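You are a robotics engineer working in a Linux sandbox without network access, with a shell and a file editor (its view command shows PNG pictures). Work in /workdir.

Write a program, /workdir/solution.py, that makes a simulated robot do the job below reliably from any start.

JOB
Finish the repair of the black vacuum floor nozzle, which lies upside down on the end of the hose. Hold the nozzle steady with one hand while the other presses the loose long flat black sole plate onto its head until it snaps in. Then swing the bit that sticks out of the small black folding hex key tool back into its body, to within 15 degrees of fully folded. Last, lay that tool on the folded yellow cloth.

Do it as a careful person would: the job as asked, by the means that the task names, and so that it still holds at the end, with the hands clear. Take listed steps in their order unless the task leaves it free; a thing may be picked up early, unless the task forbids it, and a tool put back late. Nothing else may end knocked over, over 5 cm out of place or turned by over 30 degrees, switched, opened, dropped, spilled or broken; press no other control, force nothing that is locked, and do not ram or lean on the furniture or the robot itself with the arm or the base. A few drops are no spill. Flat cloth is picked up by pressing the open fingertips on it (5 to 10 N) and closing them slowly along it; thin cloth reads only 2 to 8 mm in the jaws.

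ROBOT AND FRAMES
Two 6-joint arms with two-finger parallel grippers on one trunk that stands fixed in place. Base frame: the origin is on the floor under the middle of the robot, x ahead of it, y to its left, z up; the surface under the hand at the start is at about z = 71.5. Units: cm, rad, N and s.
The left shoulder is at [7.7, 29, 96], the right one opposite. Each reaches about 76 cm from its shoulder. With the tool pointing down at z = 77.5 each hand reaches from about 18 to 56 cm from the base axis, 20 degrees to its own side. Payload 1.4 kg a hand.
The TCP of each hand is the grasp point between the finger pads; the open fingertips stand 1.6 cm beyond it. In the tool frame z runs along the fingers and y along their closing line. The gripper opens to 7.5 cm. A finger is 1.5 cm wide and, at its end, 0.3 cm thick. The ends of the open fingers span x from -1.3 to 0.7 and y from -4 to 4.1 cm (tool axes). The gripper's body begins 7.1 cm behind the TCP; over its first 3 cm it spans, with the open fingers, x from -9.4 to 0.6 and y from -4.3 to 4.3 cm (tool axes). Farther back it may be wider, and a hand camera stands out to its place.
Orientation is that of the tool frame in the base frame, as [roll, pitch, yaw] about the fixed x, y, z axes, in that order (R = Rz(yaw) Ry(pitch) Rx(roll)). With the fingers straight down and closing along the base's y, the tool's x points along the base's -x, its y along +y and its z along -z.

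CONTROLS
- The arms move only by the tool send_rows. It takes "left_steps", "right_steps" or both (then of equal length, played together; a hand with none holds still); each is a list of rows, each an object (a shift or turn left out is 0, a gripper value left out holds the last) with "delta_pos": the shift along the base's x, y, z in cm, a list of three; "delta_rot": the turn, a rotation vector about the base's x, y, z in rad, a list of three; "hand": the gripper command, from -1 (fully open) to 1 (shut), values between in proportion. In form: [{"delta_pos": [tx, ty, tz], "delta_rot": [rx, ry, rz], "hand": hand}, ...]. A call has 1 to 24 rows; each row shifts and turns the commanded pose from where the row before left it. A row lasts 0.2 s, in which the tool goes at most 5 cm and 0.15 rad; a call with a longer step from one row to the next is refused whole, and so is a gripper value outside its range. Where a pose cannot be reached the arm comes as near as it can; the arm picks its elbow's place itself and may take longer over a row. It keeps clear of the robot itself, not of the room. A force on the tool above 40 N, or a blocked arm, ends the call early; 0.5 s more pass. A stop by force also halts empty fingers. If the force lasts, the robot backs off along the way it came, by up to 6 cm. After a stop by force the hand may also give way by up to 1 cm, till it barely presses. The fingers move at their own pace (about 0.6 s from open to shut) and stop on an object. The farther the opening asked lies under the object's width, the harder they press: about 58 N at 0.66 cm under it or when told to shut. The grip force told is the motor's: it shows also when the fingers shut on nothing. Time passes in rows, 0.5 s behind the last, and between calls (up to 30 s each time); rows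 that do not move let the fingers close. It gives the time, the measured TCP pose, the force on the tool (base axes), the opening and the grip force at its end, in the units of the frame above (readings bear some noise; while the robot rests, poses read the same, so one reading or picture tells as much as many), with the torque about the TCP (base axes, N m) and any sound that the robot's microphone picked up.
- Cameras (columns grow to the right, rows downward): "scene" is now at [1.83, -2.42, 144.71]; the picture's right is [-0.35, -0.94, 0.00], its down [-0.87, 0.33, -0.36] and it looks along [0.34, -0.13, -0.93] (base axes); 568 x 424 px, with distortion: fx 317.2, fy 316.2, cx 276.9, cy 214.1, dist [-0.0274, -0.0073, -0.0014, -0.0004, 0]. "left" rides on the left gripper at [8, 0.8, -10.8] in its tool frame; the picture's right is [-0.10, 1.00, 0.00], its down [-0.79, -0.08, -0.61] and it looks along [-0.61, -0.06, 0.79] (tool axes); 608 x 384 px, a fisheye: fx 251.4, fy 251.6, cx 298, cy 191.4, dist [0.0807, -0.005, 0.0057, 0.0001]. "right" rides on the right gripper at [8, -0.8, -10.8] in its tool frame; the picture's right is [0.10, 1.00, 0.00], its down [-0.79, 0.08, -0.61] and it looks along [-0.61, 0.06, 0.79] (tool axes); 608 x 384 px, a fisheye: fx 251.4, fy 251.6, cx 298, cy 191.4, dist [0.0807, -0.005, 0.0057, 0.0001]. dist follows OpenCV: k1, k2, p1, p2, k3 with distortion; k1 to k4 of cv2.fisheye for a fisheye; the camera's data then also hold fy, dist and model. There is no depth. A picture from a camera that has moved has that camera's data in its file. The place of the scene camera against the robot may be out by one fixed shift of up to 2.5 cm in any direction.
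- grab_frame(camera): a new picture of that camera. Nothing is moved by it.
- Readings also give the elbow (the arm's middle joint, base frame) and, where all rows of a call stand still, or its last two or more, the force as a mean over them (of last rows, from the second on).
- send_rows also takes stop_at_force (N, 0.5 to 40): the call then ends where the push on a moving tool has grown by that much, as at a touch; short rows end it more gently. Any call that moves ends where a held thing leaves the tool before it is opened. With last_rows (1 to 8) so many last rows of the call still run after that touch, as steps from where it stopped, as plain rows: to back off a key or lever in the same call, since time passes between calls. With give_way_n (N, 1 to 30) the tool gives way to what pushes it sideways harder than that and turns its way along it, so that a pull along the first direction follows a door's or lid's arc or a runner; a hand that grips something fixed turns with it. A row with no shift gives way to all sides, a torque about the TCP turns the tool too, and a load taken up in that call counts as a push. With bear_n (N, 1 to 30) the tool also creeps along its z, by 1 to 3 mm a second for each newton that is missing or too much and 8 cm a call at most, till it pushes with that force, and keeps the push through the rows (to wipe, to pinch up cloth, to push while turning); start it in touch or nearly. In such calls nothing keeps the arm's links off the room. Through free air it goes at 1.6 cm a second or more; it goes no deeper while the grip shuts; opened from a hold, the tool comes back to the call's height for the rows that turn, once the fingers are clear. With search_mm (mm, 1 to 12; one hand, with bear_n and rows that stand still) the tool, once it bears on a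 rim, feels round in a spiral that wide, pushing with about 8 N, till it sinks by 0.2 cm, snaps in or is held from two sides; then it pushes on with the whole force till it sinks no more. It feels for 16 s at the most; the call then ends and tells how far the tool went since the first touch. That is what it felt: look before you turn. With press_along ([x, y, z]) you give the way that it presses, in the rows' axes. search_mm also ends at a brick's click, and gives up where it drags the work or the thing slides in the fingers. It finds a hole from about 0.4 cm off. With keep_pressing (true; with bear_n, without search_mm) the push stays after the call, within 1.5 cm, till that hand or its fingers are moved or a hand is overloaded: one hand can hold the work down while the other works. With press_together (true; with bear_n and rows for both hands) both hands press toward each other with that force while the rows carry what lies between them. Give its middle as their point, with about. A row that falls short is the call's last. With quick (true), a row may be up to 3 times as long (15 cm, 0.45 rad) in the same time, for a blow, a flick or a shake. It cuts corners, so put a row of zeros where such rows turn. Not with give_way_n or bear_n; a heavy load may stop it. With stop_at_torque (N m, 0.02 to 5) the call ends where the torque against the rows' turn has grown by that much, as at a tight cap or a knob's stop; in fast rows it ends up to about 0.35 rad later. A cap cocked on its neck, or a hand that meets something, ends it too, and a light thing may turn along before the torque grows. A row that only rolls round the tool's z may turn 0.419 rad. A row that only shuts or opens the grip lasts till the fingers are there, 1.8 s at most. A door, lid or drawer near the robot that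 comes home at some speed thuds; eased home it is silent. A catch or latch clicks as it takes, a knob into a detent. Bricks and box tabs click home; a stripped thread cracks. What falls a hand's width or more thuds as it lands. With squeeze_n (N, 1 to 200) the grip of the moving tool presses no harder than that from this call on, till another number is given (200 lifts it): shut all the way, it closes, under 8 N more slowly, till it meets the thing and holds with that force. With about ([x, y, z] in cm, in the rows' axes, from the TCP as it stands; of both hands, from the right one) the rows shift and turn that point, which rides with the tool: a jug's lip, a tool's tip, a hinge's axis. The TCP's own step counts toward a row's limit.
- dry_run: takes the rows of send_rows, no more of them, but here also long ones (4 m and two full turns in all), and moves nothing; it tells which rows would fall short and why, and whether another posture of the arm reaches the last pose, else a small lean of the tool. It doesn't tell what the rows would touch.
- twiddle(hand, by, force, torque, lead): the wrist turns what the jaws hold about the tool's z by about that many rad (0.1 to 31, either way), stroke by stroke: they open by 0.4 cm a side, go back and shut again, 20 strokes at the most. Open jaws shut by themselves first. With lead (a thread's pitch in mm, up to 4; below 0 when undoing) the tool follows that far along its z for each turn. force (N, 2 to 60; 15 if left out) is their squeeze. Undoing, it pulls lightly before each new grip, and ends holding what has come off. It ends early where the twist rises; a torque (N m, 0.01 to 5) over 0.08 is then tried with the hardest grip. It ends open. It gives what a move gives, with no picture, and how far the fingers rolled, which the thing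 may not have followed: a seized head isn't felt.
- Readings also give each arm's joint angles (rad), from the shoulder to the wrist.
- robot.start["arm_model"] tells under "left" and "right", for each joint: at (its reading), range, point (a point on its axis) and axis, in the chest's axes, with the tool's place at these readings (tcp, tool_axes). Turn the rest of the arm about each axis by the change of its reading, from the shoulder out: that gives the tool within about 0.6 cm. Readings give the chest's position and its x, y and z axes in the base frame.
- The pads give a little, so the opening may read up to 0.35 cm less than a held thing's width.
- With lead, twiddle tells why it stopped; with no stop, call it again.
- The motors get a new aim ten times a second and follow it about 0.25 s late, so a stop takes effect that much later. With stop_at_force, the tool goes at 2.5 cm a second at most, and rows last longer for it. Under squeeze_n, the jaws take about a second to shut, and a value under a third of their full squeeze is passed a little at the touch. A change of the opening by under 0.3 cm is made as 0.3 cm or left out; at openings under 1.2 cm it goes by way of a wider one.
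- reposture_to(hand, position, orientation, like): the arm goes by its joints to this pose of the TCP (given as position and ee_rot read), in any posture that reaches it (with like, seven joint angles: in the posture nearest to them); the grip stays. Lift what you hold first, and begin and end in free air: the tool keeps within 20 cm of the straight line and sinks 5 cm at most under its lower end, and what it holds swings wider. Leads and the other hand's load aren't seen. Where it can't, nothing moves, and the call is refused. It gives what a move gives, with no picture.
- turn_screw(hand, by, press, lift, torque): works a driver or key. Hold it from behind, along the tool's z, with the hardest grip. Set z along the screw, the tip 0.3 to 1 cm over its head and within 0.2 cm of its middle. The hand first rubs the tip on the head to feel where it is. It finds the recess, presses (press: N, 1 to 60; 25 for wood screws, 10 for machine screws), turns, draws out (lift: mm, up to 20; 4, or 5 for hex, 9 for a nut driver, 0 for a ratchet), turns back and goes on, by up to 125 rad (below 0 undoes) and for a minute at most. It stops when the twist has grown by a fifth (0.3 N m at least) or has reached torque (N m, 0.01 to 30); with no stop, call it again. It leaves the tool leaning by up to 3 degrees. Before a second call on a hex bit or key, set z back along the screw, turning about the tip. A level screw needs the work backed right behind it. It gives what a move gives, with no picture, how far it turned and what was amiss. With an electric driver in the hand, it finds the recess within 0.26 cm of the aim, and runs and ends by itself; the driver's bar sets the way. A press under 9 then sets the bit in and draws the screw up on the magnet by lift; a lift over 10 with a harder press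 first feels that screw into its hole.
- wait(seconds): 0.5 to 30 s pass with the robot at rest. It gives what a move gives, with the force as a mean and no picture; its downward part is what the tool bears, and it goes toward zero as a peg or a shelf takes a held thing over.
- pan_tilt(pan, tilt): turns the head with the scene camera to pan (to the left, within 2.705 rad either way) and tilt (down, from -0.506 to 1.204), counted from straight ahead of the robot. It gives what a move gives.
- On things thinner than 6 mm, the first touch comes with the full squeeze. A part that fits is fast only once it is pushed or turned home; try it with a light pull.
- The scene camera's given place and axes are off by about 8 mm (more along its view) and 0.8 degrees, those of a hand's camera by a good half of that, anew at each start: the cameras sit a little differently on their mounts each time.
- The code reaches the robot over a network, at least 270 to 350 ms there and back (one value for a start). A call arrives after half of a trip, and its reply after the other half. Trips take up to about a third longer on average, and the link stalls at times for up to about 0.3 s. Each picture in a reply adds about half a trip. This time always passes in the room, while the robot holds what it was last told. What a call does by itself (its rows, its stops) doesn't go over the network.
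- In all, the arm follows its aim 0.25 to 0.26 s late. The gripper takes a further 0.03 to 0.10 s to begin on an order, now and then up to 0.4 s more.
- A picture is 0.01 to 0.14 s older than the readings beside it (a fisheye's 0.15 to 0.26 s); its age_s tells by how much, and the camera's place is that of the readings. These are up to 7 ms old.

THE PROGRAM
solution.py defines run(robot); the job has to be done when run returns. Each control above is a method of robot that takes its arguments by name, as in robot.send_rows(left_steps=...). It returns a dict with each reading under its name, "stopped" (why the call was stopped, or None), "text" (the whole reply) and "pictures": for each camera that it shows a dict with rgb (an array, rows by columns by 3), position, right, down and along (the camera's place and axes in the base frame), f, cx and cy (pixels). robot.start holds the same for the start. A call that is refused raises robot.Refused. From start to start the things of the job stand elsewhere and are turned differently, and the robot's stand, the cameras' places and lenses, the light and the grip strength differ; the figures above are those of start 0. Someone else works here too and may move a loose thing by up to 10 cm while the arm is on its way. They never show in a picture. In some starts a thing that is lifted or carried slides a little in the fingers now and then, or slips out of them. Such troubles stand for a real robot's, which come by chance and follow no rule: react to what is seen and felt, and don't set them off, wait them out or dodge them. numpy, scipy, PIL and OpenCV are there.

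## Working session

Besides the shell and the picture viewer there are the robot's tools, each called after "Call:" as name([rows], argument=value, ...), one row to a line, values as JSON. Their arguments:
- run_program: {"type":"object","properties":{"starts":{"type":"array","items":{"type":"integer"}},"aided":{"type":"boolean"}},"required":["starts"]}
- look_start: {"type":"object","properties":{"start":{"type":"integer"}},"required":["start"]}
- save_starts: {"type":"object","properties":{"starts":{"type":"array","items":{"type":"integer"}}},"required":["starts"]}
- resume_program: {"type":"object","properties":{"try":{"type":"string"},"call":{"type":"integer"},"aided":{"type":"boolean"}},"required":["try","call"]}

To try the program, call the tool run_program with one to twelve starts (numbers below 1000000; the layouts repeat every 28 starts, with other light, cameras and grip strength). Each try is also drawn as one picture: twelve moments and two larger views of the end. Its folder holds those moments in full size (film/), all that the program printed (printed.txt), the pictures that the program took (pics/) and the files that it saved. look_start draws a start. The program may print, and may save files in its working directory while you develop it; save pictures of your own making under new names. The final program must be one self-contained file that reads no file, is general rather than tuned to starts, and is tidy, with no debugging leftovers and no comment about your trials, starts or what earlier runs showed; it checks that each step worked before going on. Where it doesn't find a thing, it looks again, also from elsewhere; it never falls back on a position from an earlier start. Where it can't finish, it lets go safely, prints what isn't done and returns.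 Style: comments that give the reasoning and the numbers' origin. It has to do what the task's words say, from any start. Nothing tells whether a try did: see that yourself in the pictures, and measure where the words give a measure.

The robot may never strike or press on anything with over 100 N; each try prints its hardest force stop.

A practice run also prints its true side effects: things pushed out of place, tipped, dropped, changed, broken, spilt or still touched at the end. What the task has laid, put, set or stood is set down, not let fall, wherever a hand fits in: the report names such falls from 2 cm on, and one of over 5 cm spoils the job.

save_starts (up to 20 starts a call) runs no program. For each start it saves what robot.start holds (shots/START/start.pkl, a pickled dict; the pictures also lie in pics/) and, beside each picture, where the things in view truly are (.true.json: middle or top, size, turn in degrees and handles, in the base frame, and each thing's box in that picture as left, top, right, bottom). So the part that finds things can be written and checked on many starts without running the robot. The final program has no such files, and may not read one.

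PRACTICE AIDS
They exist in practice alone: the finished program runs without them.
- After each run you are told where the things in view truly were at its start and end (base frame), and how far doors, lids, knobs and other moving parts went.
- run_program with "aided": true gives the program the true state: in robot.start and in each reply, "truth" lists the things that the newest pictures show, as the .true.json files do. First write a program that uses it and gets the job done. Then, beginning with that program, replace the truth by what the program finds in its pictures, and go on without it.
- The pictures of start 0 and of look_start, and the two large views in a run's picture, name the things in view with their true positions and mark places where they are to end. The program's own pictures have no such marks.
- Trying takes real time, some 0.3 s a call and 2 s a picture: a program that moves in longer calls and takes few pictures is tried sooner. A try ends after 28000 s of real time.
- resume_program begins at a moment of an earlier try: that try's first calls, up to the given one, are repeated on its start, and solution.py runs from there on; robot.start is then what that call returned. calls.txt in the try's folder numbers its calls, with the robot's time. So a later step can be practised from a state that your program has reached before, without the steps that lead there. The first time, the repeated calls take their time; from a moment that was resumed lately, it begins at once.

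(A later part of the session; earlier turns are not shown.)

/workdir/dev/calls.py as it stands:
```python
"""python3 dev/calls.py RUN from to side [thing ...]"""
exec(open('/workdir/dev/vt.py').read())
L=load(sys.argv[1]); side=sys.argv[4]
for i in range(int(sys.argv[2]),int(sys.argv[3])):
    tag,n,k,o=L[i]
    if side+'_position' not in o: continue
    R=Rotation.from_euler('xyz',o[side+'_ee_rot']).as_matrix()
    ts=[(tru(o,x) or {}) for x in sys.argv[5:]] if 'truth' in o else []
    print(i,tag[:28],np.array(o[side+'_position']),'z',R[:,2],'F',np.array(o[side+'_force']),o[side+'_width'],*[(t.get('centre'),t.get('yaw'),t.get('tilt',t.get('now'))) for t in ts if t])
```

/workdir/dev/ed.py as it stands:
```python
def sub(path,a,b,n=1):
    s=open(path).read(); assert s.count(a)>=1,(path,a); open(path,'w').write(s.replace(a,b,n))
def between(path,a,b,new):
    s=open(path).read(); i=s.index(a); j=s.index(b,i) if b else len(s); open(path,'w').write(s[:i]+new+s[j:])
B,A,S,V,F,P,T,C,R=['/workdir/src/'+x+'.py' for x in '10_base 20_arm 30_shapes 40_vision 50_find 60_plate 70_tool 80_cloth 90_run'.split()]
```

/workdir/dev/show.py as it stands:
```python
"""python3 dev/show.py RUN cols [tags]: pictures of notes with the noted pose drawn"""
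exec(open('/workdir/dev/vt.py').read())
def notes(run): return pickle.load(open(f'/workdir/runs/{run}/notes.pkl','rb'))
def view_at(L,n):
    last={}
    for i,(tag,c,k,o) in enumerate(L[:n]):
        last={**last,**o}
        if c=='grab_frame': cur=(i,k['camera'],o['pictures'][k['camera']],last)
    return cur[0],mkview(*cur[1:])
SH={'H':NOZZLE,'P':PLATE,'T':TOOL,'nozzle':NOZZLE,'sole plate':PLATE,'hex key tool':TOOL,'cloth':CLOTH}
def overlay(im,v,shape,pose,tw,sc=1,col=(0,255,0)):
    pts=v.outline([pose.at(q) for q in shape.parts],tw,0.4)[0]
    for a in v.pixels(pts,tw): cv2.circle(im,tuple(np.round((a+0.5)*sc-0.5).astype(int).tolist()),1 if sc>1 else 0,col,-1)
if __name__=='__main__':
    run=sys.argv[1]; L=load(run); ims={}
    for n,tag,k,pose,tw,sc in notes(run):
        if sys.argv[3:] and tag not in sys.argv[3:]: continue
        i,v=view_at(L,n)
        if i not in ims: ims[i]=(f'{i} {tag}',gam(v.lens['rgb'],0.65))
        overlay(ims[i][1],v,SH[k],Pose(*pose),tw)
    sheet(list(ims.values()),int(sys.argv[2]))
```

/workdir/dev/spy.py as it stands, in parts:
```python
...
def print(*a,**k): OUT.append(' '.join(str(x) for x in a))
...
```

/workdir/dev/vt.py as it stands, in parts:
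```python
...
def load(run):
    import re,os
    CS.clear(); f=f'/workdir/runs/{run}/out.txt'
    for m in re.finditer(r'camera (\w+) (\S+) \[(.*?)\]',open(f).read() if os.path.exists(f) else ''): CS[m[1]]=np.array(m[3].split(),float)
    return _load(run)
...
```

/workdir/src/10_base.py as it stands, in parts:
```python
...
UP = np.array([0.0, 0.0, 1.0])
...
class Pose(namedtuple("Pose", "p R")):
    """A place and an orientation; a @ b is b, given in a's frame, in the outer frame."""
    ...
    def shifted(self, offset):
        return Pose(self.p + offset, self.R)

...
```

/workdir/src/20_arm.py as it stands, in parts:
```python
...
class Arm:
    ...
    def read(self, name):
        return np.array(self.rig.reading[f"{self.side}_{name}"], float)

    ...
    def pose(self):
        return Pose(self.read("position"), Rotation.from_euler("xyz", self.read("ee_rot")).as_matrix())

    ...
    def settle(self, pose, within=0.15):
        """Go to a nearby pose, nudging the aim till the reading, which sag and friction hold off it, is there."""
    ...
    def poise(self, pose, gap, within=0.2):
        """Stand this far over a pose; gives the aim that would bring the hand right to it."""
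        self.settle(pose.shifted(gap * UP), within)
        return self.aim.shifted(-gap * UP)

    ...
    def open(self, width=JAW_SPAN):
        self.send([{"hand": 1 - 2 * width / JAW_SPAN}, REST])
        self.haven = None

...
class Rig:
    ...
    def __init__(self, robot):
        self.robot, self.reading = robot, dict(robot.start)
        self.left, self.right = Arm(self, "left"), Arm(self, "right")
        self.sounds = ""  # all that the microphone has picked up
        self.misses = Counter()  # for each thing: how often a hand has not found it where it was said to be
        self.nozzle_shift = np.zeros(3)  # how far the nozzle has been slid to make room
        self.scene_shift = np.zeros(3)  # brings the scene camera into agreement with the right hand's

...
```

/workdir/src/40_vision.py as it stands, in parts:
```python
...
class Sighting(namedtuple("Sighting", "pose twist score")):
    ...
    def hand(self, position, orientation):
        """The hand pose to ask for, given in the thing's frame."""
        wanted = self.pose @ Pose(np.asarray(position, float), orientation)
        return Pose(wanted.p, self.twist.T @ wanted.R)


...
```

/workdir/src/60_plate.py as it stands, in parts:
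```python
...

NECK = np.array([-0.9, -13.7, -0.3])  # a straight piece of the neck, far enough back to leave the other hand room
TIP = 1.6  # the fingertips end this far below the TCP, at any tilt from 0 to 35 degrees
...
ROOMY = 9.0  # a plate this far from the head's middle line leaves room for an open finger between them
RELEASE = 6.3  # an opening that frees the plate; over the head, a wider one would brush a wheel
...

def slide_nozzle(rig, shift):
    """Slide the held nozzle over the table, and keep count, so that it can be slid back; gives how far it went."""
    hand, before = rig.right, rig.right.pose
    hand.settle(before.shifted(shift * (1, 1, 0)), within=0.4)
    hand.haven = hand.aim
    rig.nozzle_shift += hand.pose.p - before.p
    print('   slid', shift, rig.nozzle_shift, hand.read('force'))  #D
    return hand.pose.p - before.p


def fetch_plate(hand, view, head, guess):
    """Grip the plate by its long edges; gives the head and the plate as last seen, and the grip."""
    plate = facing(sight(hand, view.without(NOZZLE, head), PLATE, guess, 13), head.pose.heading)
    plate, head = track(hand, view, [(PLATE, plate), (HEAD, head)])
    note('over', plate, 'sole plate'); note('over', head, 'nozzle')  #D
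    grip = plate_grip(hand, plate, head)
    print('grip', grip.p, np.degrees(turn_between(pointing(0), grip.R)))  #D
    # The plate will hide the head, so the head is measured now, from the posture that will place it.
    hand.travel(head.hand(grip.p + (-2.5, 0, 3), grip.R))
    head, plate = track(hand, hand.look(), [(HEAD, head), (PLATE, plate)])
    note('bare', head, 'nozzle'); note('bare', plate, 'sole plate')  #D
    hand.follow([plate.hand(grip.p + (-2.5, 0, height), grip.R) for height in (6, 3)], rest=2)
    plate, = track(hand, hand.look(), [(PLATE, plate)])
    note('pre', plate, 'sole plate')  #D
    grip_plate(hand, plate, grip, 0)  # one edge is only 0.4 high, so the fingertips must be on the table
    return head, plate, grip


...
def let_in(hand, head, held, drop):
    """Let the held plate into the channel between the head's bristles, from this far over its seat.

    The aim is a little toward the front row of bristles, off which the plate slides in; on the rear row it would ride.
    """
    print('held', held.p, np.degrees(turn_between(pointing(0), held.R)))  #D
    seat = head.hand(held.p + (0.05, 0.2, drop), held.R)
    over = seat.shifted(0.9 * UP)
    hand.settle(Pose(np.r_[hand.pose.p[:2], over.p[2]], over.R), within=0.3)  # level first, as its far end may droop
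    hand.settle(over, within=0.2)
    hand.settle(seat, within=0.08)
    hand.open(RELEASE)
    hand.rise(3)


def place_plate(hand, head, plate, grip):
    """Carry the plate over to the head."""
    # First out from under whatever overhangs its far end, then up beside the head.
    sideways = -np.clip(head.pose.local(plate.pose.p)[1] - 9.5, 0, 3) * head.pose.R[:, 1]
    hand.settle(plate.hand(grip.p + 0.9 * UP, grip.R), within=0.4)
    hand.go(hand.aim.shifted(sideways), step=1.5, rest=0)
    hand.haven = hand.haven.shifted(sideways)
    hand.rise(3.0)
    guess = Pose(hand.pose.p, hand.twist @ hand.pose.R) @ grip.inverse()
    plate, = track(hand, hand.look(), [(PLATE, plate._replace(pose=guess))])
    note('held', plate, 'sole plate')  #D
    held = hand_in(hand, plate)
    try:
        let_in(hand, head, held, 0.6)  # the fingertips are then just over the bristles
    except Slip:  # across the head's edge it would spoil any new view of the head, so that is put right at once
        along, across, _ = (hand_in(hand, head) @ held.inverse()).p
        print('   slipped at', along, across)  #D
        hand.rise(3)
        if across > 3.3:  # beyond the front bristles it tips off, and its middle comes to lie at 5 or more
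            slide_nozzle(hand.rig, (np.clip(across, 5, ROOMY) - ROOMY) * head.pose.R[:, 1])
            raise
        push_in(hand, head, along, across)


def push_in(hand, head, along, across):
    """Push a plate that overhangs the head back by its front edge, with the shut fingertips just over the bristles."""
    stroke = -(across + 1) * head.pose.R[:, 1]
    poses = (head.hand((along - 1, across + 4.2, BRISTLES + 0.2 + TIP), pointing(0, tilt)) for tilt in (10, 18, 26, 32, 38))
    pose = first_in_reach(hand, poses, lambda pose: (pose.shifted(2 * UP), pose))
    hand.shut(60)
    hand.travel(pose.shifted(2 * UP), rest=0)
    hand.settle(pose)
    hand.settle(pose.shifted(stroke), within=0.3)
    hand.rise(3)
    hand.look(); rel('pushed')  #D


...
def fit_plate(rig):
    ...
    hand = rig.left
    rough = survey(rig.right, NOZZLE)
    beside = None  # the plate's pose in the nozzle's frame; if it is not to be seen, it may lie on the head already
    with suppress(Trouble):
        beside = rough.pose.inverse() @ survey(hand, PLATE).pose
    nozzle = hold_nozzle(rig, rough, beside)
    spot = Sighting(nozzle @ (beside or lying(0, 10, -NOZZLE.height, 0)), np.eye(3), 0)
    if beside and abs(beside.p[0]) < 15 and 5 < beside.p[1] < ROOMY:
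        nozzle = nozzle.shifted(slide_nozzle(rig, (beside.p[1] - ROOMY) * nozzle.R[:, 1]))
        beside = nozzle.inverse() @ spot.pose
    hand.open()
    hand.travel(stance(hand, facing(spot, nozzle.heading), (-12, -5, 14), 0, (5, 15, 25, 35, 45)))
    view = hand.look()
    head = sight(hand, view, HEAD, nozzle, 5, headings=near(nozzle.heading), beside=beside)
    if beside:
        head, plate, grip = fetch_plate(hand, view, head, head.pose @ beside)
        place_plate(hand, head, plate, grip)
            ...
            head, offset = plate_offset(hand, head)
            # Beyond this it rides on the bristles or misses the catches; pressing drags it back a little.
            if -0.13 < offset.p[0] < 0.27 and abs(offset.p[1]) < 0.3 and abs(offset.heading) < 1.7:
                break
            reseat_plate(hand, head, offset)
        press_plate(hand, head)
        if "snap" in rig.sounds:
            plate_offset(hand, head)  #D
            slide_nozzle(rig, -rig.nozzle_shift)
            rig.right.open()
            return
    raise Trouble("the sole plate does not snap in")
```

Call:
run_program(starts=[4,19,13,25], aided=true)

```text
start 4: the program ran to its end; ended at 239 s after 142 calls; force stops 0; side effects: none; picture: runs/048_start4/film.png
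truly, at the start (base frame, cm): vacuum floor nozzle middle [45.2, 2.1, 73.5], turned 105.0 degrees; nozzle head middle [53.7, 6.5, 72.8], turned to 0.0 degrees (shut -14.0, open 14.0); fold-out cross-head bit middle [49.9, -14.4, 72.5], turned to 178.0 degrees (shut 0.0, open 180.0); folding hex key tool middle [54.3, -17.4, 72.6], turned 58.0 degrees; folded cleaning cloth middle [39.6, -24.0, 72.5], turned -135.0 degrees; near nozzle wheel middle [46.4, 6.9, 74.4], turned to 0.0 degrees (shut 0.0, open 360.0); vacuum hose handle middle [30.8, -9.4, 73.4], turned 105.0 degrees; steel parts dish middle [44.2, -40.7, 72.3], turned -131.0 degrees; far nozzle wheel middle [51.4, -0.5, 74.4], turned to 0.0 degrees (shut 0.0, open 360.0); plastic chip middle [15.2, -22.7, 71.6], turned -165.0 degrees; six millimetre hex key middle [56.4, -18.0, 72.7], turned to 0.0 degrees (shut 0.0, open 180.0); nozzle sole plate middle [63.0, 14.9, 72.0], turned -135.0 degrees; black hand vacuum plug middle [71.1, -28.6, 73.4], turned 110.0 degrees
truly, at the end (base frame, cm): vacuum floor nozzle middle [45.0, 2.5, 73.5], turned 105.0 degrees; nozzle head middle [53.5, 7.0, 72.8], turned to -0.0 degrees (shut -14.0, open 14.0); fold-out cross-head bit middle [49.9, -14.4, 72.5], turned to 178.0 degrees (shut 0.0, open 180.0); folding hex key tool middle [54.3, -17.4, 72.6], turned 58.0 degrees; folded cleaning cloth middle [39.6, -24.0, 72.5], turned -135.0 degrees; steel parts dish middle [44.2, -40.7, 72.3], turned -131.0 degrees; vacuum hose handle middle [30.7, -9.1, 73.4], turned 106.0 degrees; three millimetre hex key middle [53.0, -15.5, 72.6], turned to 0.0 degrees (shut 0.0, open 180.0); six millimetre hex key middle [56.4, -18.0, 72.7], turned to 0.0 degrees (shut 0.0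, open 180.0); near nozzle wheel middle [46.2, 7.4, 74.4], turned to 0.1 degrees (shut 0.0, open 360.0)
truly, parts that move: nozzle head turns from -14 (shut) to 14 (open) degrees: 0 at the start, 0 to 8.4 on the way, -0 at the end; fold-out cross-head bit turns from 0 (shut) to 180 (open) degrees: 178 at the start, 178 to 178 on the way, 178 at the end; near nozzle wheel turns from 0 (shut) to 360 (open) degrees: 0 at the start, 0 to 0.1 on the way, 0.1 at the end; far nozzle wheel turns from 0 (shut) to 360 (open) degrees: 0 at the start, 0 to 0.1 on the way, 0.1 at the end; six millimetre hex key turns from 0 (shut) to 180 (open) degrees: 0 at the start, 0 to 0 on the way, 0 at the end; two millimetre hex key turns from 0 (shut) to 180 (open) degrees: 0 at the start, 0 to 0 on the way, 0 at the end; three millimetre hex key turns from 0 (shut) to 180 (open) degrees: 0 at the start, 0 to 0 on the way, 0 at the end; fan speed knob turns from 0 (shut) to 100 (open) degrees: 0 at the start, 0 to 0 on the way, 0 at the end
snapping the left hand is held 0.8 cm off its goal
Done

start 19: the program ran to its end; ended at 263 s after 159 calls; force stops 0; side effects: none; picture: runs/048_start19/film.png
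truly, at the start (base frame, cm): vacuum floor nozzle middle [45.2, 2.1, 73.5], turned 105.0 degrees; nozzle head middle [53.7, 6.5, 72.8], turned to 0.0 degrees (shut -14.0, open 14.0); fold-out cross-head bit middle [51.7, -20.8, 72.5], turned to 178.0 degrees (shut 0.0, open 180.0); folding hex key tool middle [51.8, -15.5, 72.6], turned -179.0 degrees; folded cleaning cloth middle [39.6, -24.0, 72.5], turned -135.0 degrees; near nozzle wheel middle [46.4, 6.9, 74.4], turned to 0.0 degrees (shut 0.0, open 360.0); vacuum hose handle middle [30.8, -9.4, 73.4], turned 105.0 degrees; far nozzle wheel middle [51.4, -0.5, 74.4], turned to 0.0 degrees (shut 0.0, open 360.0); steel parts dish middle [44.2, -40.7, 72.3], turned -131.0 degrees; plastic chip middle [15.2, -22.7, 71.6], turned -165.0 degrees; six millimetre hex key middle [51.2, -13.4, 72.7], turned to 0.0 degrees (shut 0.0, open 180.0); nozzle sole plate middle [63.0, 14.9, 72.0], turned -135.0 degrees
truly, at the end (base frame, cm): vacuum floor nozzle middle [45.1, 2.5, 73.5], turned 106.0 degrees; nozzle head middle [53.5, 7.0, 72.8], turned to 0.0 degrees (shut -14.0, open 14.0); fold-out cross-head bit middle [51.7, -20.8, 72.5], turned to 178.0 degrees (shut 0.0, open 180.0); folding hex key tool middle [51.8, -15.5, 72.6], turned -179.0 degrees; folded cleaning cloth middle [39.6, -24.0, 72.5], turned -135.0 degrees; steel parts dish middle [44.2, -40.7, 72.3], turned -131.0 degrees; vacuum hose handle middle [30.8, -9.1, 73.4], turned 106.0 degrees; five millimetre hex key middle [52.1, -13.4, 72.7], turned to 0.0 degrees (shut 0.0, open 180.0); near nozzle wheel middle [46.2, 7.4, 74.4], turned to 0.0 degrees (shut 0.0, open 360.0)
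truly, parts that move: nozzle head turns from -14 (shut) to 14 (open) degrees: 0 at the start, -0.3 to 0.1 on the way, 0 at the end; fold-out cross-head bit turns from 0 (shut) to 180 (open) degrees: 178 at the start, 178 to 178 on the way, 178 at the end; near nozzle wheel turns from 0 (shut) to 360 (open) degrees: 0 at the start, 0 to 0 on the way, 0 at the end; far nozzle wheel turns from 0 (shut) to 360 (open) degrees: 0 at the start, 0 to 0 on the way, 0 at the end; six millimetre hex key turns from 0 (shut) to 180 (open) degrees: 0 at the start, 0 to 0 on the way, 0 at the end; five millimetre hex key turns from 0 (shut) to 180 (open) degrees: 0 at the start, 0 to 0 on the way, 0 at the end; four millimetre hex key turns from 0 (shut) to 180 (open) degrees: 0 at the start, 0 to 0 on the way, 0 at the end; fan speed knob turns from 0 (shut) to 100 (open) degrees: 0 at the start, 0 to 0 on the way, 0 at the end
snapping the jaws read 5.8 cm on the sole plate
Done

start 13: the program ran to its end; ended at 252 s after 168 calls; force stops 0; side effects: none; picture: runs/048_start13/film.png
truly, at the start (base frame, cm): vacuum floor nozzle middle [45.2, 2.1, 73.5], turned 105.0 degrees; nozzle head middle [53.7, 6.5, 72.8], turned to 0.0 degrees (shut -14.0, open 14.0); folding hex key tool middle [53.0, -12.4, 72.6], turned 120.0 degrees; folded cleaning cloth middle [39.6, -24.0, 72.5], turned -135.0 degrees; vacuum hose handle middle [30.8, -9.4, 73.4], turned 105.0 degrees; near nozzle wheel middle [46.4, 6.9, 74.4], turned to 0.0 degrees (shut 0.0, open 360.0); far nozzle wheel middle [51.4, -0.5, 74.4], turned to 0.0 degrees (shut 0.0, open 360.0); steel parts dish middle [44.2, -40.7, 72.3], turned -131.0 degrees
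truly, at the end (base frame, cm): vacuum floor nozzle middle [44.7, 2.5, 73.5], turned 94.0 degrees; nozzle head middle [53.8, 5.2, 72.8], turned to 0.4 degrees (shut -14.0, open 14.0); fold-out cross-head bit middle [48.6, -17.3, 72.5], turned to 177.6 degrees (shut 0.0, open 180.0); folding hex key tool middle [52.0, -13.2, 72.6], turned 143.0 degrees; folded cleaning cloth middle [39.6, -24.0, 72.5], turned -135.0 degrees; steel parts dish middle [44.2, -40.7, 72.3], turned -131.0 degrees; vacuum hose handle middle [28.7, -6.9, 73.7], turned 98.0 degrees
truly, parts that move: nozzle head turns from -14 (shut) to 14 (open) degrees: 0 at the start, 0 to 1.1 on the way, 0.4 at the end; near nozzle wheel turns from 0 (shut) to 360 (open) degrees: 0 at the start, 0 to 0 on the way, -0 at the end; far nozzle wheel turns from 0 (shut) to 360 (open) degrees: 0 at the start, 0 to 0 on the way, -0 at the end; fold-out cross-head bit turns from 0 (shut) to 180 (open) degrees: 178 at the start, 177.6 to 178 on the way, 177.6 at the end; two millimetre hex key turns from 0 (shut) to 180 (open) degrees: 0 at the start, 0 to 0.2 on the way, 0.2 at the end; three millimetre hex key turns from 0 (shut) to 180 (open) degrees: 0 at the start, 0 to 0.2 on the way, 0.2 at the end; six millimetre hex key turns from 0 (shut) to 180 (open) degrees: 0 at the start, 0 to 0.2 on the way, 0.2 at the end; five millimetre hex key turns from 0 (shut) to 180 (open) degrees: 0 at the start, 0 to 0.2 on the way, 0.2 at the end
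snapping test
Done

start 25: the program ran to its end; ended at 502 s after 331 calls; force stops 2, the hardest at 40 N; side effects: none; picture: runs/048_start25/film.png
truly, at the start (base frame, cm): vacuum floor nozzle middle [48.8, -1.5, 73.5], turned 105.0 degrees; nozzle head middle [57.2, 2.9, 72.8], turned to 0.0 degrees (shut -14.0, open 14.0); fold-out cross-head bit middle [56.9, -22.7, 72.5], turned to 178.0 degrees (shut 0.0, open 180.0); folding hex key tool middle [60.9, -19.2, 72.6], turned 134.0 degrees; folded cleaning cloth middle [43.1, -27.6, 72.5], turned -135.0 degrees; steel parts dish middle [47.7, -44.2, 72.3], turned -131.0 degrees; vacuum hose handle middle [34.3, -13.0, 73.4], turned 105.0 degrees; plastic chip middle [18.7, -26.2, 71.6], turned -165.0 degrees; far nozzle wheel middle [54.9, -4.0, 74.4], turned to 0.0 degrees (shut 0.0, open 360.0); black hand vacuum plug middle [74.6, -32.2, 73.4], turned 110.0 degrees; near nozzle wheel middle [49.9, 3.4, 74.4], turned to 0.0 degrees (shut 0.0, open 360.0)
truly, at the end (base frame, cm): vacuum floor nozzle middle [44.0, -4.3, 73.5], turned 106.0 degrees; nozzle head middle [52.4, 0.2, 72.8], turned to -0.0 degrees (shut -14.0, open 14.0); fold-out cross-head bit middle [56.9, -22.7, 72.5], turned to 178.0 degrees (shut 0.0, open 180.0); folding hex key tool middle [60.9, -19.2, 72.6], turned 134.0 degrees; folded cleaning cloth middle [43.1, -27.6, 72.5], turned -135.0 degrees; steel parts dish middle [47.7, -44.2, 72.3], turned -131.0 degrees; vacuum hose handle middle [29.5, -15.8, 73.4], turned 105.0 degrees
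truly, parts that move: nozzle head turns from -14 (shut) to 14 (open) degrees: 0 at the start, -1 to 14 on the way, -0 at the end; fold-out cross-head bit turns from 0 (shut) to 180 (open) degrees: 178 at the start, 178 to 178 on the way, 178 at the end; far nozzle wheel turns from 0 (shut) to 360 (open) degrees: 0 at the start, -0.2 to 0 on the way, -0.2 at the end; near nozzle wheel turns from 0 (shut) to 360 (open) degrees: 0 at the start, -0.2 to 0 on the way, -0.2 at the end; hand vacuum switch turns from -11 (shut) to 11 (open) degrees: -11 at the start, -11 to -11 on the way, -11 at the end; six millimetre hex key turns from 0 (shut) to 180 (open) degrees: 0 at the start, 0 to 0 on the way, 0 at the end; three millimetre hex key turns from 0 (shut) to 180 (open) degrees: 0 at the start, 0 to 0 on the way, 0 at the end; five millimetre hex key turns from 0 (shut) to 180 (open) degrees: 0 at the start, 0 to 0 on the way, 0 at the end
snapping test
snapping the left hand is held 5.2 cm off its goal
snapping the left hand is held 4.5 cm off its goal
snapping stopped in row 2 (right hand): the force on the tool passed its limit at 40 N (the readings are from after the stop); the commanded pose is now the measured one
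snapping stopped in row 3 (right hand): the force on the tool passed its limit at 40 N (the readings are from after the stop); the commanded pose is now the measured one
```

```bash
cd /workdir && for d in runs/048_*; do echo == $d; grep -E "dropped|now TRUE|pushed|slid|slipped|snapping|Done|reseat|offset|!!" $d/out.txt | cut -c1-150; done
```

```text
== runs/048_start13
65 dropped 4.0 TRUE plate in head [-0.4   5.09 -0.9 ] 3.8
   slipped at 0.012354631409094097 4.024005843521984
   slid [-3.4  -2.11 -0.  ] [-3.27 -1.87  0.04] [2.9 0.3 0.3]
snapping test
70 now TRUE plate in head [-1.32  8.84 -2.7 ] 1.2
   offset [ 0.1  -0.05] 0.6
143 !! ['press_plate', 'fit_plate'] snap None
   offset [ 0.05 -0.  ] 0.6
   slid [ 3.27  1.87 -0.04] [-0.64 -0.54  0.1 ] [-12.6  -8.2  13.2]
Done
== runs/048_start19
60 dropped 2.8 TRUE plate in head [-0.35  2.53  0.4 ] -0.0
   slipped at -0.020605519863917898 2.750692184078834
70 pushed TRUE plate in head [-0.19 -0.11  0.  ] -0.0
   offset [-0.15 -0.2 ] -0.1
   reseat
snapping the jaws read 5.8 cm on the sole plate
84 now TRUE plate in head [-0.19 -0.11  0.  ] -0.0
   offset [ 0. -0.] 0.6
141 !! ['press_plate', 'fit_plate'] snap None
   offset [ 0. -0.] 0.6
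   slid [-0. -0. -0.] [0. 0. 0.] [-1.2 -1.4  1.9]
Done
== runs/048_start25
70 dropped 5.0 TRUE plate in head [ 0.01  6.27 -1.5 ] 1.0
   slipped at -0.18243134390191784 4.820612429152507
   slid [-3.37 -2.15 -0.  ] [-3.39 -2.08  0.01] [ 4.5  2.2 -1. ]
snapping test
75 now TRUE plate in head [ 0.31 10.29 -2.6 ] 1.0
snapping the left hand is held 5.2 cm off its goal
140 now TRUE plate in head [-0.27  5.91  0.8 ] -0.8
   slid [-0.82 -0.62 -0.  ] [-4.08 -2.53  0.03] [ 2.6  2.1 -0.3]
snapping the left hand is held 4.5 cm off its goal
205 now TRUE plate in head [-0.22  6.    0.8 ] 0.2
232 !! ['settle', 'hold_nozzle'] None stopped in row 2 (right hand): the force on the tool passed its limit at 40 N (the readings are from after the s
snapping stopped in row 2 (right hand): the force on the tool passed its limit at 40 N (the readings are from after the stop); the commanded pose is n
233 now TRUE plate in head [-0.27  9.08 -2.6 ] 4.2
   slid [-0.09 -0.07 -0.  ] [-4.08 -2.53  0.03] [-4.1 -2.8  7.5]
   offset [ 0.25 -0.  ] 0.1
311 !! ['press_plate', 'fit_plate'] snap None
   offset [-0.1 -0. ] -0.1
320 !! ['settle', 'slide_nozzle'] None stopped in row 3 (right hand): the force on the tool passed its limit at 40 N (the readings are from after the 
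snapping stopped in row 3 (right hand): the force on the tool passed its limit at 40 N (the readings are from after the stop); the commanded pose is n
321 now TRUE plate in head [ 0.   0.  -0.1] 0.2
== runs/048_start4
60 dropped 1.5 TRUE plate in head [0.14 1.25 0.2 ] -0.8
   slipped at -0.000445027700382461 1.512561024835588
snapping the left hand is held 0.8 cm off its goal
73 now TRUE plate in head [0.03 0.22 0.1 ] -0.0
   offset [0.05 0.05] 0.4
125 !! ['press_plate', 'fit_plate'] snap None
   offset [ 0.   -0.05] -0.1
   slid [-0. -0. -0.] [0. 0. 0.] [-0.5 -0.6  1.3]
Done
```

```bash
cd /workdir && sed -n '/^75 now/,/^233/p' runs/048_start25/out.txt | cut -c1-170; python3 dev/calls.py 048_start25 112 141 left | cut -c1-200
```

```text
75 now TRUE plate in head [ 0.31 10.29 -2.6 ] 1.0
0
86 scene nozzle 0.95 [54.34  1.83 73.32] -56.1 tw [ 0. -0. -0.] err [-0.52  0.88 -0.78] -0.1
88 scene sole plate 0.97 [62.79  7.25 70.8 ] 124.2 tw [-0.  0.  0.] err [-0.59  0.65 -0.7 ] -0.8
92 neck nozzle 0.59 [53.84  1.72 73.73] -53.3 tw [-2.5  0.1 -0.1] err [-0.71  0.41 -0.37] 2.7
101 over sole plate 0.93 [63.01  5.98 71.32] -57.0 tw [ 1.8 -2.  -0.5] err [ 0.58  0.09 -0.18] -2.0
101 over nozzle 0.85 [53.8   0.82 73.92] -57.6 tw [ 1.8 -2.  -0.5] err [ 0.01 -0.12 -0.18] -1.6
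grip [-6.   0.   1.6] [  0. -34.   0.]
104 bare nozzle 0.75 [53.82  0.74 73.89] -57.5 tw [ 2.  -1.9 -0.5] err [ 0.09 -0.16 -0.21] -1.5
104 bare sole plate 0.85 [63.35  5.95 71.29] -57.5 tw [ 2.  -1.9 -0.5] err [ 0.8   0.35 -0.21] -2.5
106 pre sole plate 0.83 [62.79  6.22 71.11] -56.7 tw [ 1.3 -1.7 -0.6] err [ 0.25  0.05 -0.39] -1.7
touch [-6.53 -0.41  1.91] [-6.   0.   1.6] [-3.5  0.1  4.6]
126 held sole plate 0.75 [62.04  5.35 75.  ] -57.5 tw [ 0.4 -1.1 -0.5] err [ 0.4  -0.22 -0.3 ] -1.5
held [-6.51 -0.02  1.77] [ -0.73 -33.46   0.8 ]
snapping the left hand is held 5.2 cm off its goal
140 now TRUE plate in head [-0.27  5.91  0.8 ] -0.8
1
158 scene nozzle 0.82 [53.8   1.73 73.47] -55.8 tw [ 0. -0. -0.] err [-0.63  0.55 -0.63] 0.2
160 scene sole plate 1.04 [60.49  6.07 71.  ] 127.2 tw [-0.  0. -0.] err [-0.6   0.33 -0.5 ] -0.8
164 neck nozzle 0.58 [53.58  1.79 73.76] -52.7 tw [-2.3  0.3  0.2] err [-0.8   0.39 -0.34] 3.3
   slid [-0.82 -0.62 -0.  ] [-4.08 -2.53  0.03] [ 2.6  2.1 -0.3]
175 over sole plate 0.82 [60.93  4.94 71.47] -54.2 tw [ 1.3 -2.2 -0.6] err [ 0.56 -0.02 -0.03] -2.2
175 over nozzle 0.92 [52.85  0.32 74.07] -57.3 tw [ 1.5 -2.1 -0.6] err [ 0.12 -0.14 -0.03] -2.1
grip [-6.   0.   1.6] [  0. -28.   0.]
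178 bare nozzle 0.79 [52.74  0.22 74.  ] -57.2 tw [ 0.5 -2.  -0.6] err [ 0.05 -0.24 -0.1 ] -2.1
178 bare sole plate 0.57 [60.6   4.77 71.4 ] -56.0 tw [ 0.4 -2.  -0.6] err [ 0.5  -0.39 -0.1 ] -4.0
180 pre sole plate 0.85 [60.72  5.13 71.19] -54.1 tw [ 0.3 -1.8 -0.7] err [ 0.28 -0.07 -0.31] -2.1
touch [-6.23 -0.13  1.74] [-6.   0.   1.6] [-3.1  2.1  7.6]
195 held sole plate 0.83 [61.14  4.78 75.29] -54.7 tw [-0.1 -0.7 -0.7] err [ 0.34 -0.08 -0.31] -1.7
held [-6.18 -0.02  1.77] [ -0.15 -26.83   0.83]
snapping the left hand is held 4.5 cm off its goal
205 now TRUE plate in head [-0.22  6.    0.8 ] 0.2
0
223 scene nozzle 0.91 [51.88  0.93 73.68] -55.0 tw [ 0. -0. -0.] err [-0.78  0.51 -0.42] 0.2
225 scene sole plate 1.02 [59.18  6.15 70.88] 128.8 tw [-0.  0.  0.] err [-0.6   0.45 -0.62] -0.2
229 neck nozzle 0.60 [51.75  0.86 73.65] -52.2 tw [-2.6  0.4 -0.1] err [-0.79  0.37 -0.45] 3.0
232 !! ['settle', 'hold_nozzle'] None stopped in row 2 (right hand): the force on the tool passed its limit at 40 N (the readings are from after the stop); the commanded 
snapping stopped in row 2 (right hand): the force on the tool passed its limit at 40 N (the readings are from after the stop); the commanded pose is now the measured one
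233 now TRUE plate in head [-0.27  9.08 -2.6 ] 4.2
112 settle<poise [59.31 11.49 73.17] z [ 0.28 -0.45 -0.85] F [ 1.4 -0.4 -4.5] 7.5
113 settle<poise [59.34 11.27 73.33] z [ 0.28 -0.45 -0.85] F [ 0.9  0.2 -2.4] 7.5
114 grip_plate<fetch_plate [58.86 11.45 73.02] z [ 0.26 -0.44 -0.86] F [-3.5  0.1  4.6] 7.49
115 shut<grip_plate [59.02 11.56 72.97] z [ 0.27 -0.44 -0.86] F [-7.1  2.   5.7] 5.47
116 settle<place_plate [58.99 11.48 73.02] z [ 0.26 -0.44 -0.86] F [-4.7  0.3  2.6] 5.47
117 settle<place_plate [59.13 11.49 73.09] z [ 0.27 -0.44 -0.86] F [ 6.3 -2.1 -1.1] 5.47
118 settle<place_plate [59.27 11.2  73.14] z [ 0.27 -0.45 -0.85] F [-0.5  0.   0.9] 5.47
119 settle<place_plate [59.37 11.23 73.15] z [ 0.28 -0.45 -0.85] F [ 5.3 -1.4 -2.2] 5.47
120 settle<place_plate [59.33 11.22 73.2 ] z [ 0.28 -0.46 -0.84] F [12.8 -3.6 -3.9] 5.47
121 settle<place_plate [59.2  11.31 73.17] z [ 0.27 -0.45 -0.85] F [ 0.1  0.1 -2.5] 5.47
122 settle<place_plate [59.29 11.24 73.45] z [ 0.27 -0.45 -0.85] F [ 0.5 -0.5 -2.8] 5.47
123 place_plate<fit_plate [58.79 10.86 73.72] z [ 0.28 -0.46 -0.84] F [ 7.5 -0.8 -3.2] 5.47
124 rise<place_plate [58.55 10.84 76.47] z [ 0.27 -0.46 -0.85] F [ 0.8  1.  -3. ] 5.47
125 rise<place_plate [58.54 10.83 76.79] z [ 0.27 -0.46 -0.85] F [ 0.2  0.2 -3.9] 5.47
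127 settle<let_in [58.7  10.78 77.61] z [ 0.27 -0.46 -0.85] F [ 1.6  0.2 -1.8] 5.47
128 settle<let_in [58.8  10.67 78.19] z [ 0.26 -0.46 -0.85] F [-3.5  0.8 -0.4] 5.47
129 settle<let_in [58.86 10.65 78.  ] z [ 0.27 -0.46 -0.84] F [-1.1  0.1  0.8] 5.47
130 settle<let_in [58.3  10.82 76.93] z [ 0.24 -0.46 -0.85] F [-2.6  0.3 -0.3] 5.47
131 settle<let_in [58.32 10.84 76.9 ] z [ 0.24 -0.46 -0.85] F [-5.7  1.3  0. ] 5.47
132 settle<let_in [58.66 10.83 76.96] z [ 0.26 -0.46 -0.85] F [-1.6  1.1 -0.2] 5.47
133 settle<let_in [54.59  9.49 77.76] z [ 0.39 -0.39 -0.84] F [ 7.   5.3 -1.2] 5.47
134 settle<let_in [54.5   9.44 77.65] z [ 0.34 -0.4  -0.85] F [-0.7  9.1 -0.6] 5.46
135 settle<let_in [54.63  9.4  77.51] z [ 0.26 -0.45 -0.85] F [ 5.8  5.1 -1.2] 5.47
136 settle<let_in [54.6   9.41 77.48] z [ 0.26 -0.45 -0.85] F [ 2.7  6.4 -1.1] 5.47
137 settle<let_in [54.62  9.39 77.52] z [ 0.25 -0.46 -0.85] F [5.7 6.2 0.3] 5.47
138 settle<let_in [54.62  9.39 77.52] z [ 0.25 -0.46 -0.85] F [ 5.2  7.  -0.7] 5.47
139 settle<let_in [54.6   9.39 77.5 ] z [ 0.25 -0.46 -0.85] F [ 1.5  7.1 -1.6] 5.47
```

```bash
cd /workdir && python3 dev/show.py 048_start25 3 held pre bare
```

```text
(no output)
```

View /workdir/view/a.png

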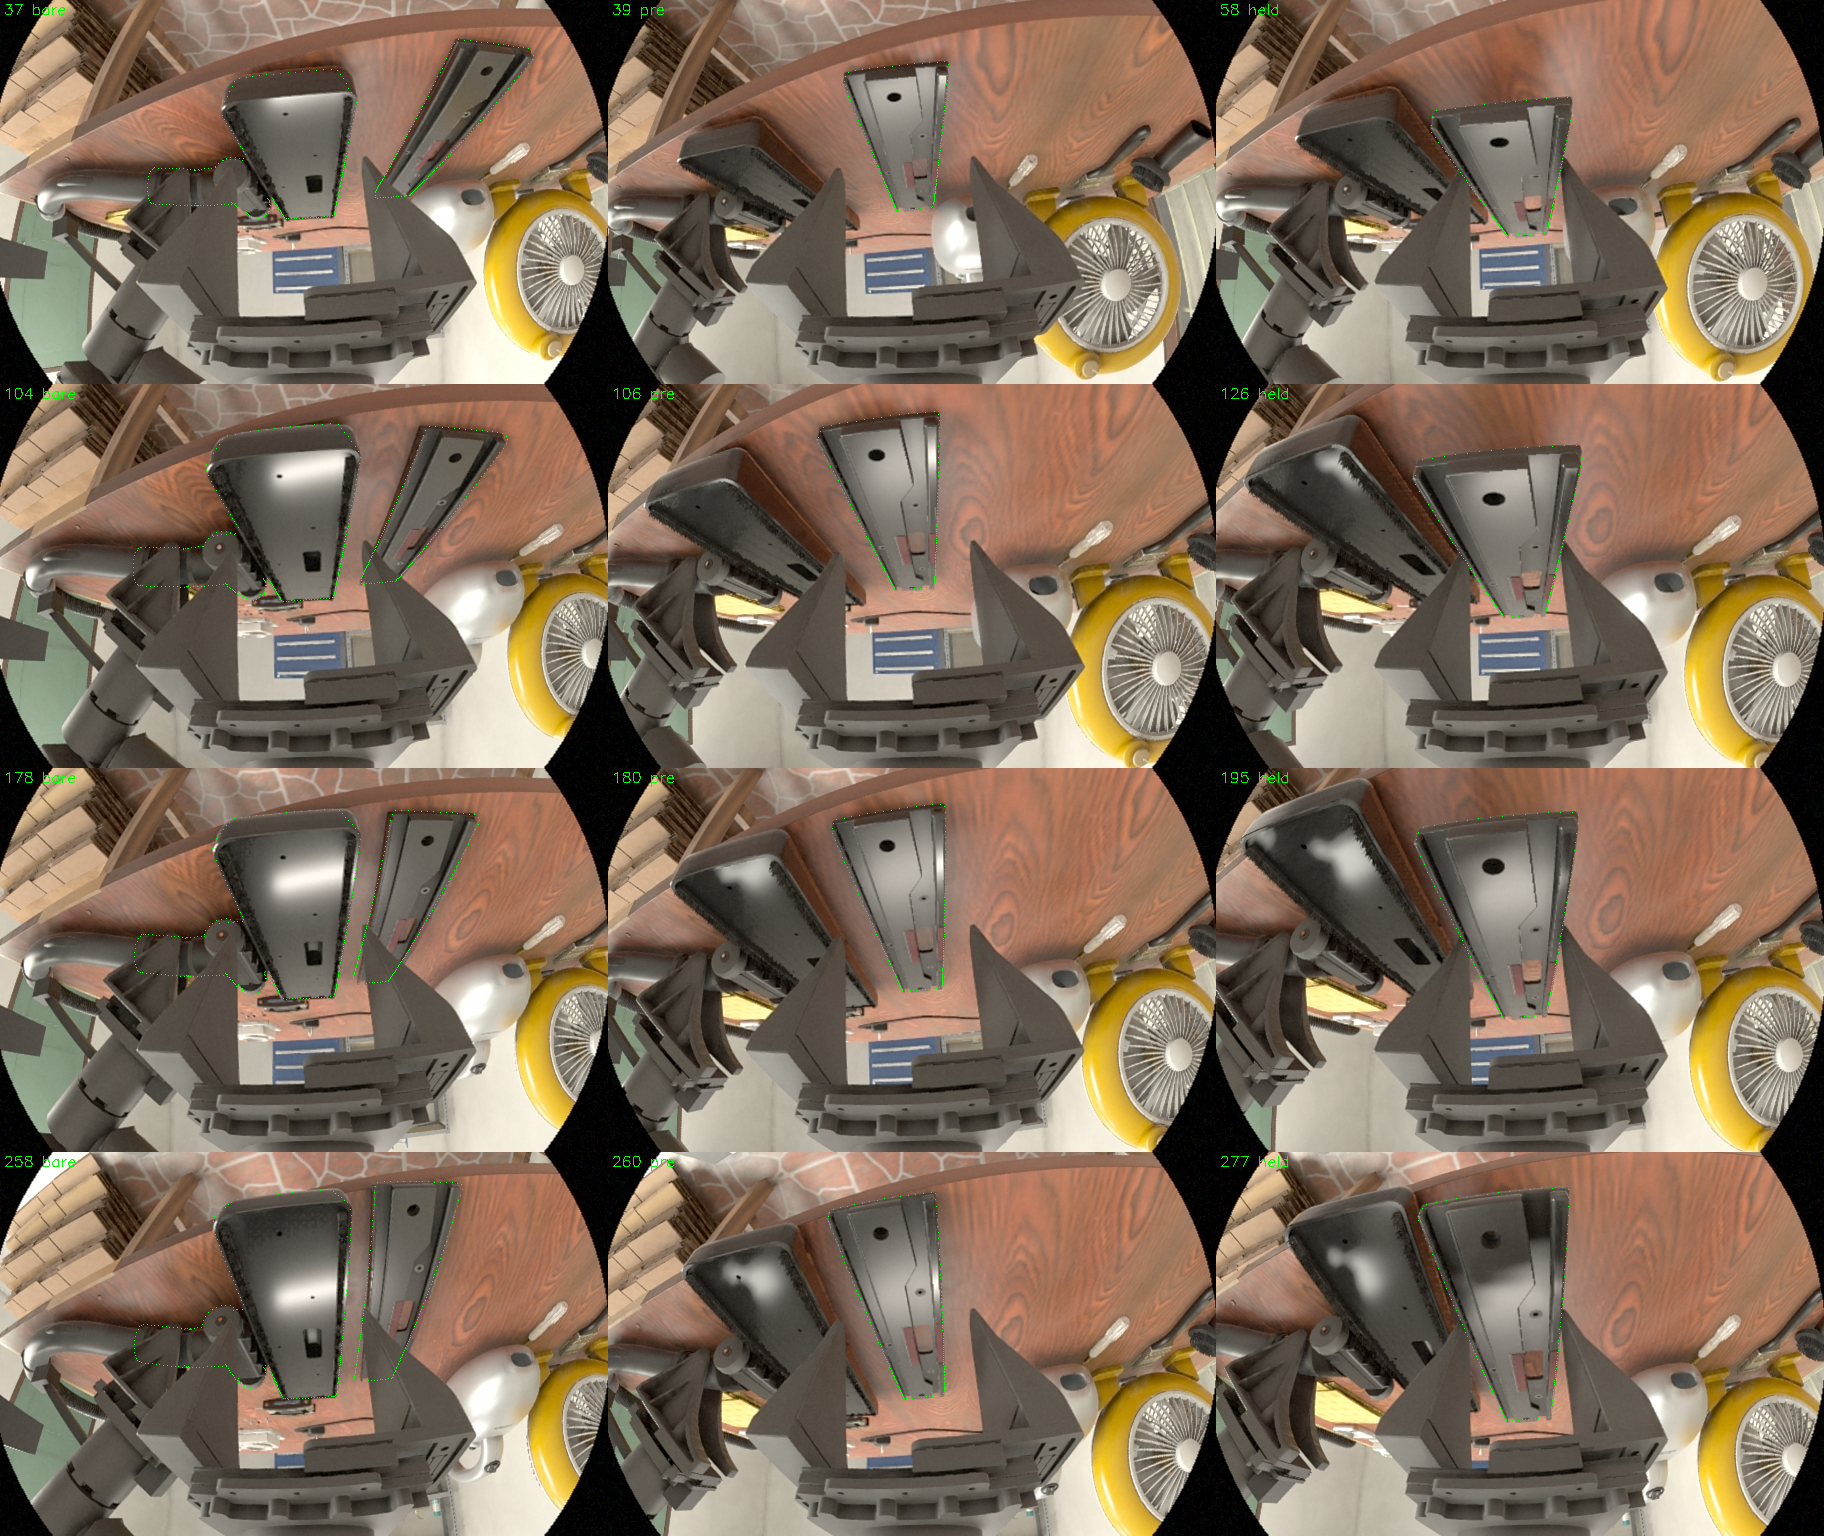

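```bash
cd /workdir && python3 dev/calls.py 048_start25 227 234 right | cut -c1-200;  python3 dev/calls.py 048_start25 163 172 right | cut -c1-200; cat > /tmp/e.py <<'E'
exec(open('dev/ed.py').read())
sub(A,'''        self.nozzle_shift = np.zeros(3)  # how far the nozzle has been slid to make room
''','')
sub(P,'''            slide_nozzle(rig, -rig.nozzle_shift)
''','')
between(P,'def slide_nozzle(','def fetch_plate','''def make_room(hand, nozzle, across):
    """Slide the held nozzle back from a plate that lies this far from its middle line; gives its new pose."""
    before = hand.pose
    hand.settle(before.shifted(min(across - ROOMY, 0) * nozzle.R[:, 1]), within=0.4)
    hand.haven = hand.aim
    print('   slid', hand.pose.p - before.p, hand.read('force'))  #D
    return nozzle.shifted(hand.pose.p - before.p)


''')
sub(P,"            slide_nozzle(hand.rig, (np.clip(across, 5, ROOMY) - ROOMY) * head.pose.R[:, 1])\n","            make_room(hand.rig.right, head.pose, max(across, 5.5))\n")
sub(P,"comes to lie at 5 or more","comes to lie at 5.5 or more")
sub(P,"nozzle = nozzle.shifted(slide_nozzle(rig, (beside.p[1] - ROOMY) * nozzle.R[:, 1]))","nozzle = make_room(rig.right, nozzle, beside.p[1])")
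between(P,'''    over = seat.shifted(0.9 * UP)''','    hand.open(RELEASE)','''    over = seat.shifted(1.8 * UP)  # on the way the hand sags by up to 1 cm, and the plate's ribs would catch
    hand.settle(Pose(np.r_[hand.pose.p[:2], over.p[2]], over.R), within=0.5)  # level first, as its far end may droop
    hand.settle(over, within=0.5)
    hand.poise(seat, 0.9)
    hand.settle(seat, within=0.08)
''')
sub(P,'''    hand.settle(pose.shifted(stroke), within=0.3)
''','''    with suppress(Trouble):  # it ends against the plate in its channel
        hand.settle(pose.shifted(stroke), within=0.3)
''')
E
python3 /tmp/e.py; grep -h "nozzle head turns" runs/04[01]*/printed.txt | head -3
```

```text
228 travel<hold_nozzle [43.53 -5.04 86.91] z [ 0.21  0.15 -0.97] F [-5.5 -3.2  0. ] 7.5
230 travel<hold_nozzle [40.4  -6.96 78.38] z [ 0.53  0.21 -0.82] F [ 5.5  2.9 -3.4] 7.5
231 settle<hold_nozzle [40.49 -6.68 74.23] z [ 0.55  0.22 -0.8 ] F [0.9 0.4 1.1] 7.5
232 settle<hold_nozzle [40.52 -6.76 73.68] z [ 0.55  0.22 -0.8 ] F [0.1 0.2 1.7] 7.5
163 travel<hold_nozzle [45.22 -3.99 86.68] z [ 0.21  0.15 -0.97] F [-5.  -3.9 -1.1] 7.5
165 travel<hold_nozzle [42.08 -5.88 78.49] z [ 0.53  0.2  -0.83] F [ 4.   2.3 -2.5] 7.5
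166 settle<hold_nozzle [42.5  -5.58 74.42] z [ 0.56  0.22 -0.8 ] F [1.4 1.2 1.5] 7.5
167 settle<hold_nozzle [42.16 -5.8  73.63] z [ 0.55  0.21 -0.81] F [-1.  -0.4  4.2] 7.5
168 shut<hold_nozzle [42.17 -5.83 73.6 ] z [ 0.55  0.2  -0.81] F [ 0.8 -0.3  2. ] 3.62
169 settle<slide_nozzle [42.08 -5.87 73.63] z [ 0.57  0.22 -0.79] F [4.  2.8 0.9] 3.62
170 settle<slide_nozzle [41.89 -6.13 73.64] z [ 0.57  0.22 -0.79] F [4.  2.9 0.2] 3.62
171 settle<slide_nozzle [41.48 -6.28 73.62] z [ 0.56  0.21 -0.81] F [ 2.6  2.1 -0.3] 3.62
```

```bash
cd /workdir && python3 - <<'E'
import pickle,glob,collections,numpy as np
W=collections.defaultdict(list)
for d in sorted(glob.glob('/workdir/runs/03[5-9]_*')+glob.glob('/workdir/runs/04*')):
    try: L=pickle.load(open(d+'/log.pkl','rb'))
    except Exception: continue
    for i,(tag,c,k,o) in enumerate(L):
        if tag.startswith('shut<'):
            side='left' if 'left_steps' in k else 'right'
            W[tag].append(o[side+'_width'])
            if 'hold_nozzle' in tag: W['neckF'].append(L[i-1][3]['right_force'][2])
for k,v in W.items(): print(k,len(v),np.percentile(v,[0,5,25,50,75,95,100]).round(2))
E
sed -i 's/NECK = np.array(\[-0.9, -13.7, -0.3\])/NECK = np.array([-0.9, -13.7, 0.0])/' src/60_plate.py
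```

```text
shut<hold_nozzle 73 [3.6  3.61 3.63 3.64 3.67 3.75 4.18]
neckF 73 [-0.5   0.    1.4   2.    3.    4.64 10.8 ]
shut<fetch_plate 15 [5.45 5.45 5.46 5.46 5.48 5.49 5.5 ]
shut<touch_plate 22 [0. 0. 0. 0. 0. 0. 0.]
shut<grasp_tool 68 [4.05 4.05 4.05 4.06 4.06 4.08 4.08]
shut<touch_bridge 30 [0. 0. 0. 0. 0. 0. 0.]
shut<dev_run 6 [5.34 5.34 5.34 5.34 5.34 5.34 5.34]
shut<grip_plate 36 [0.   4.46 5.45 5.46 5.47 5.58 5.81]
shut<press_plate 20 [0. 0. 0. 0. 0. 0. 0.]
shut<drag_clear 8 [0. 0. 0. 0. 0. 0. 0.]
shut<push_in 2 [0. 0. 0. 0. 0. 0. 0.]
```

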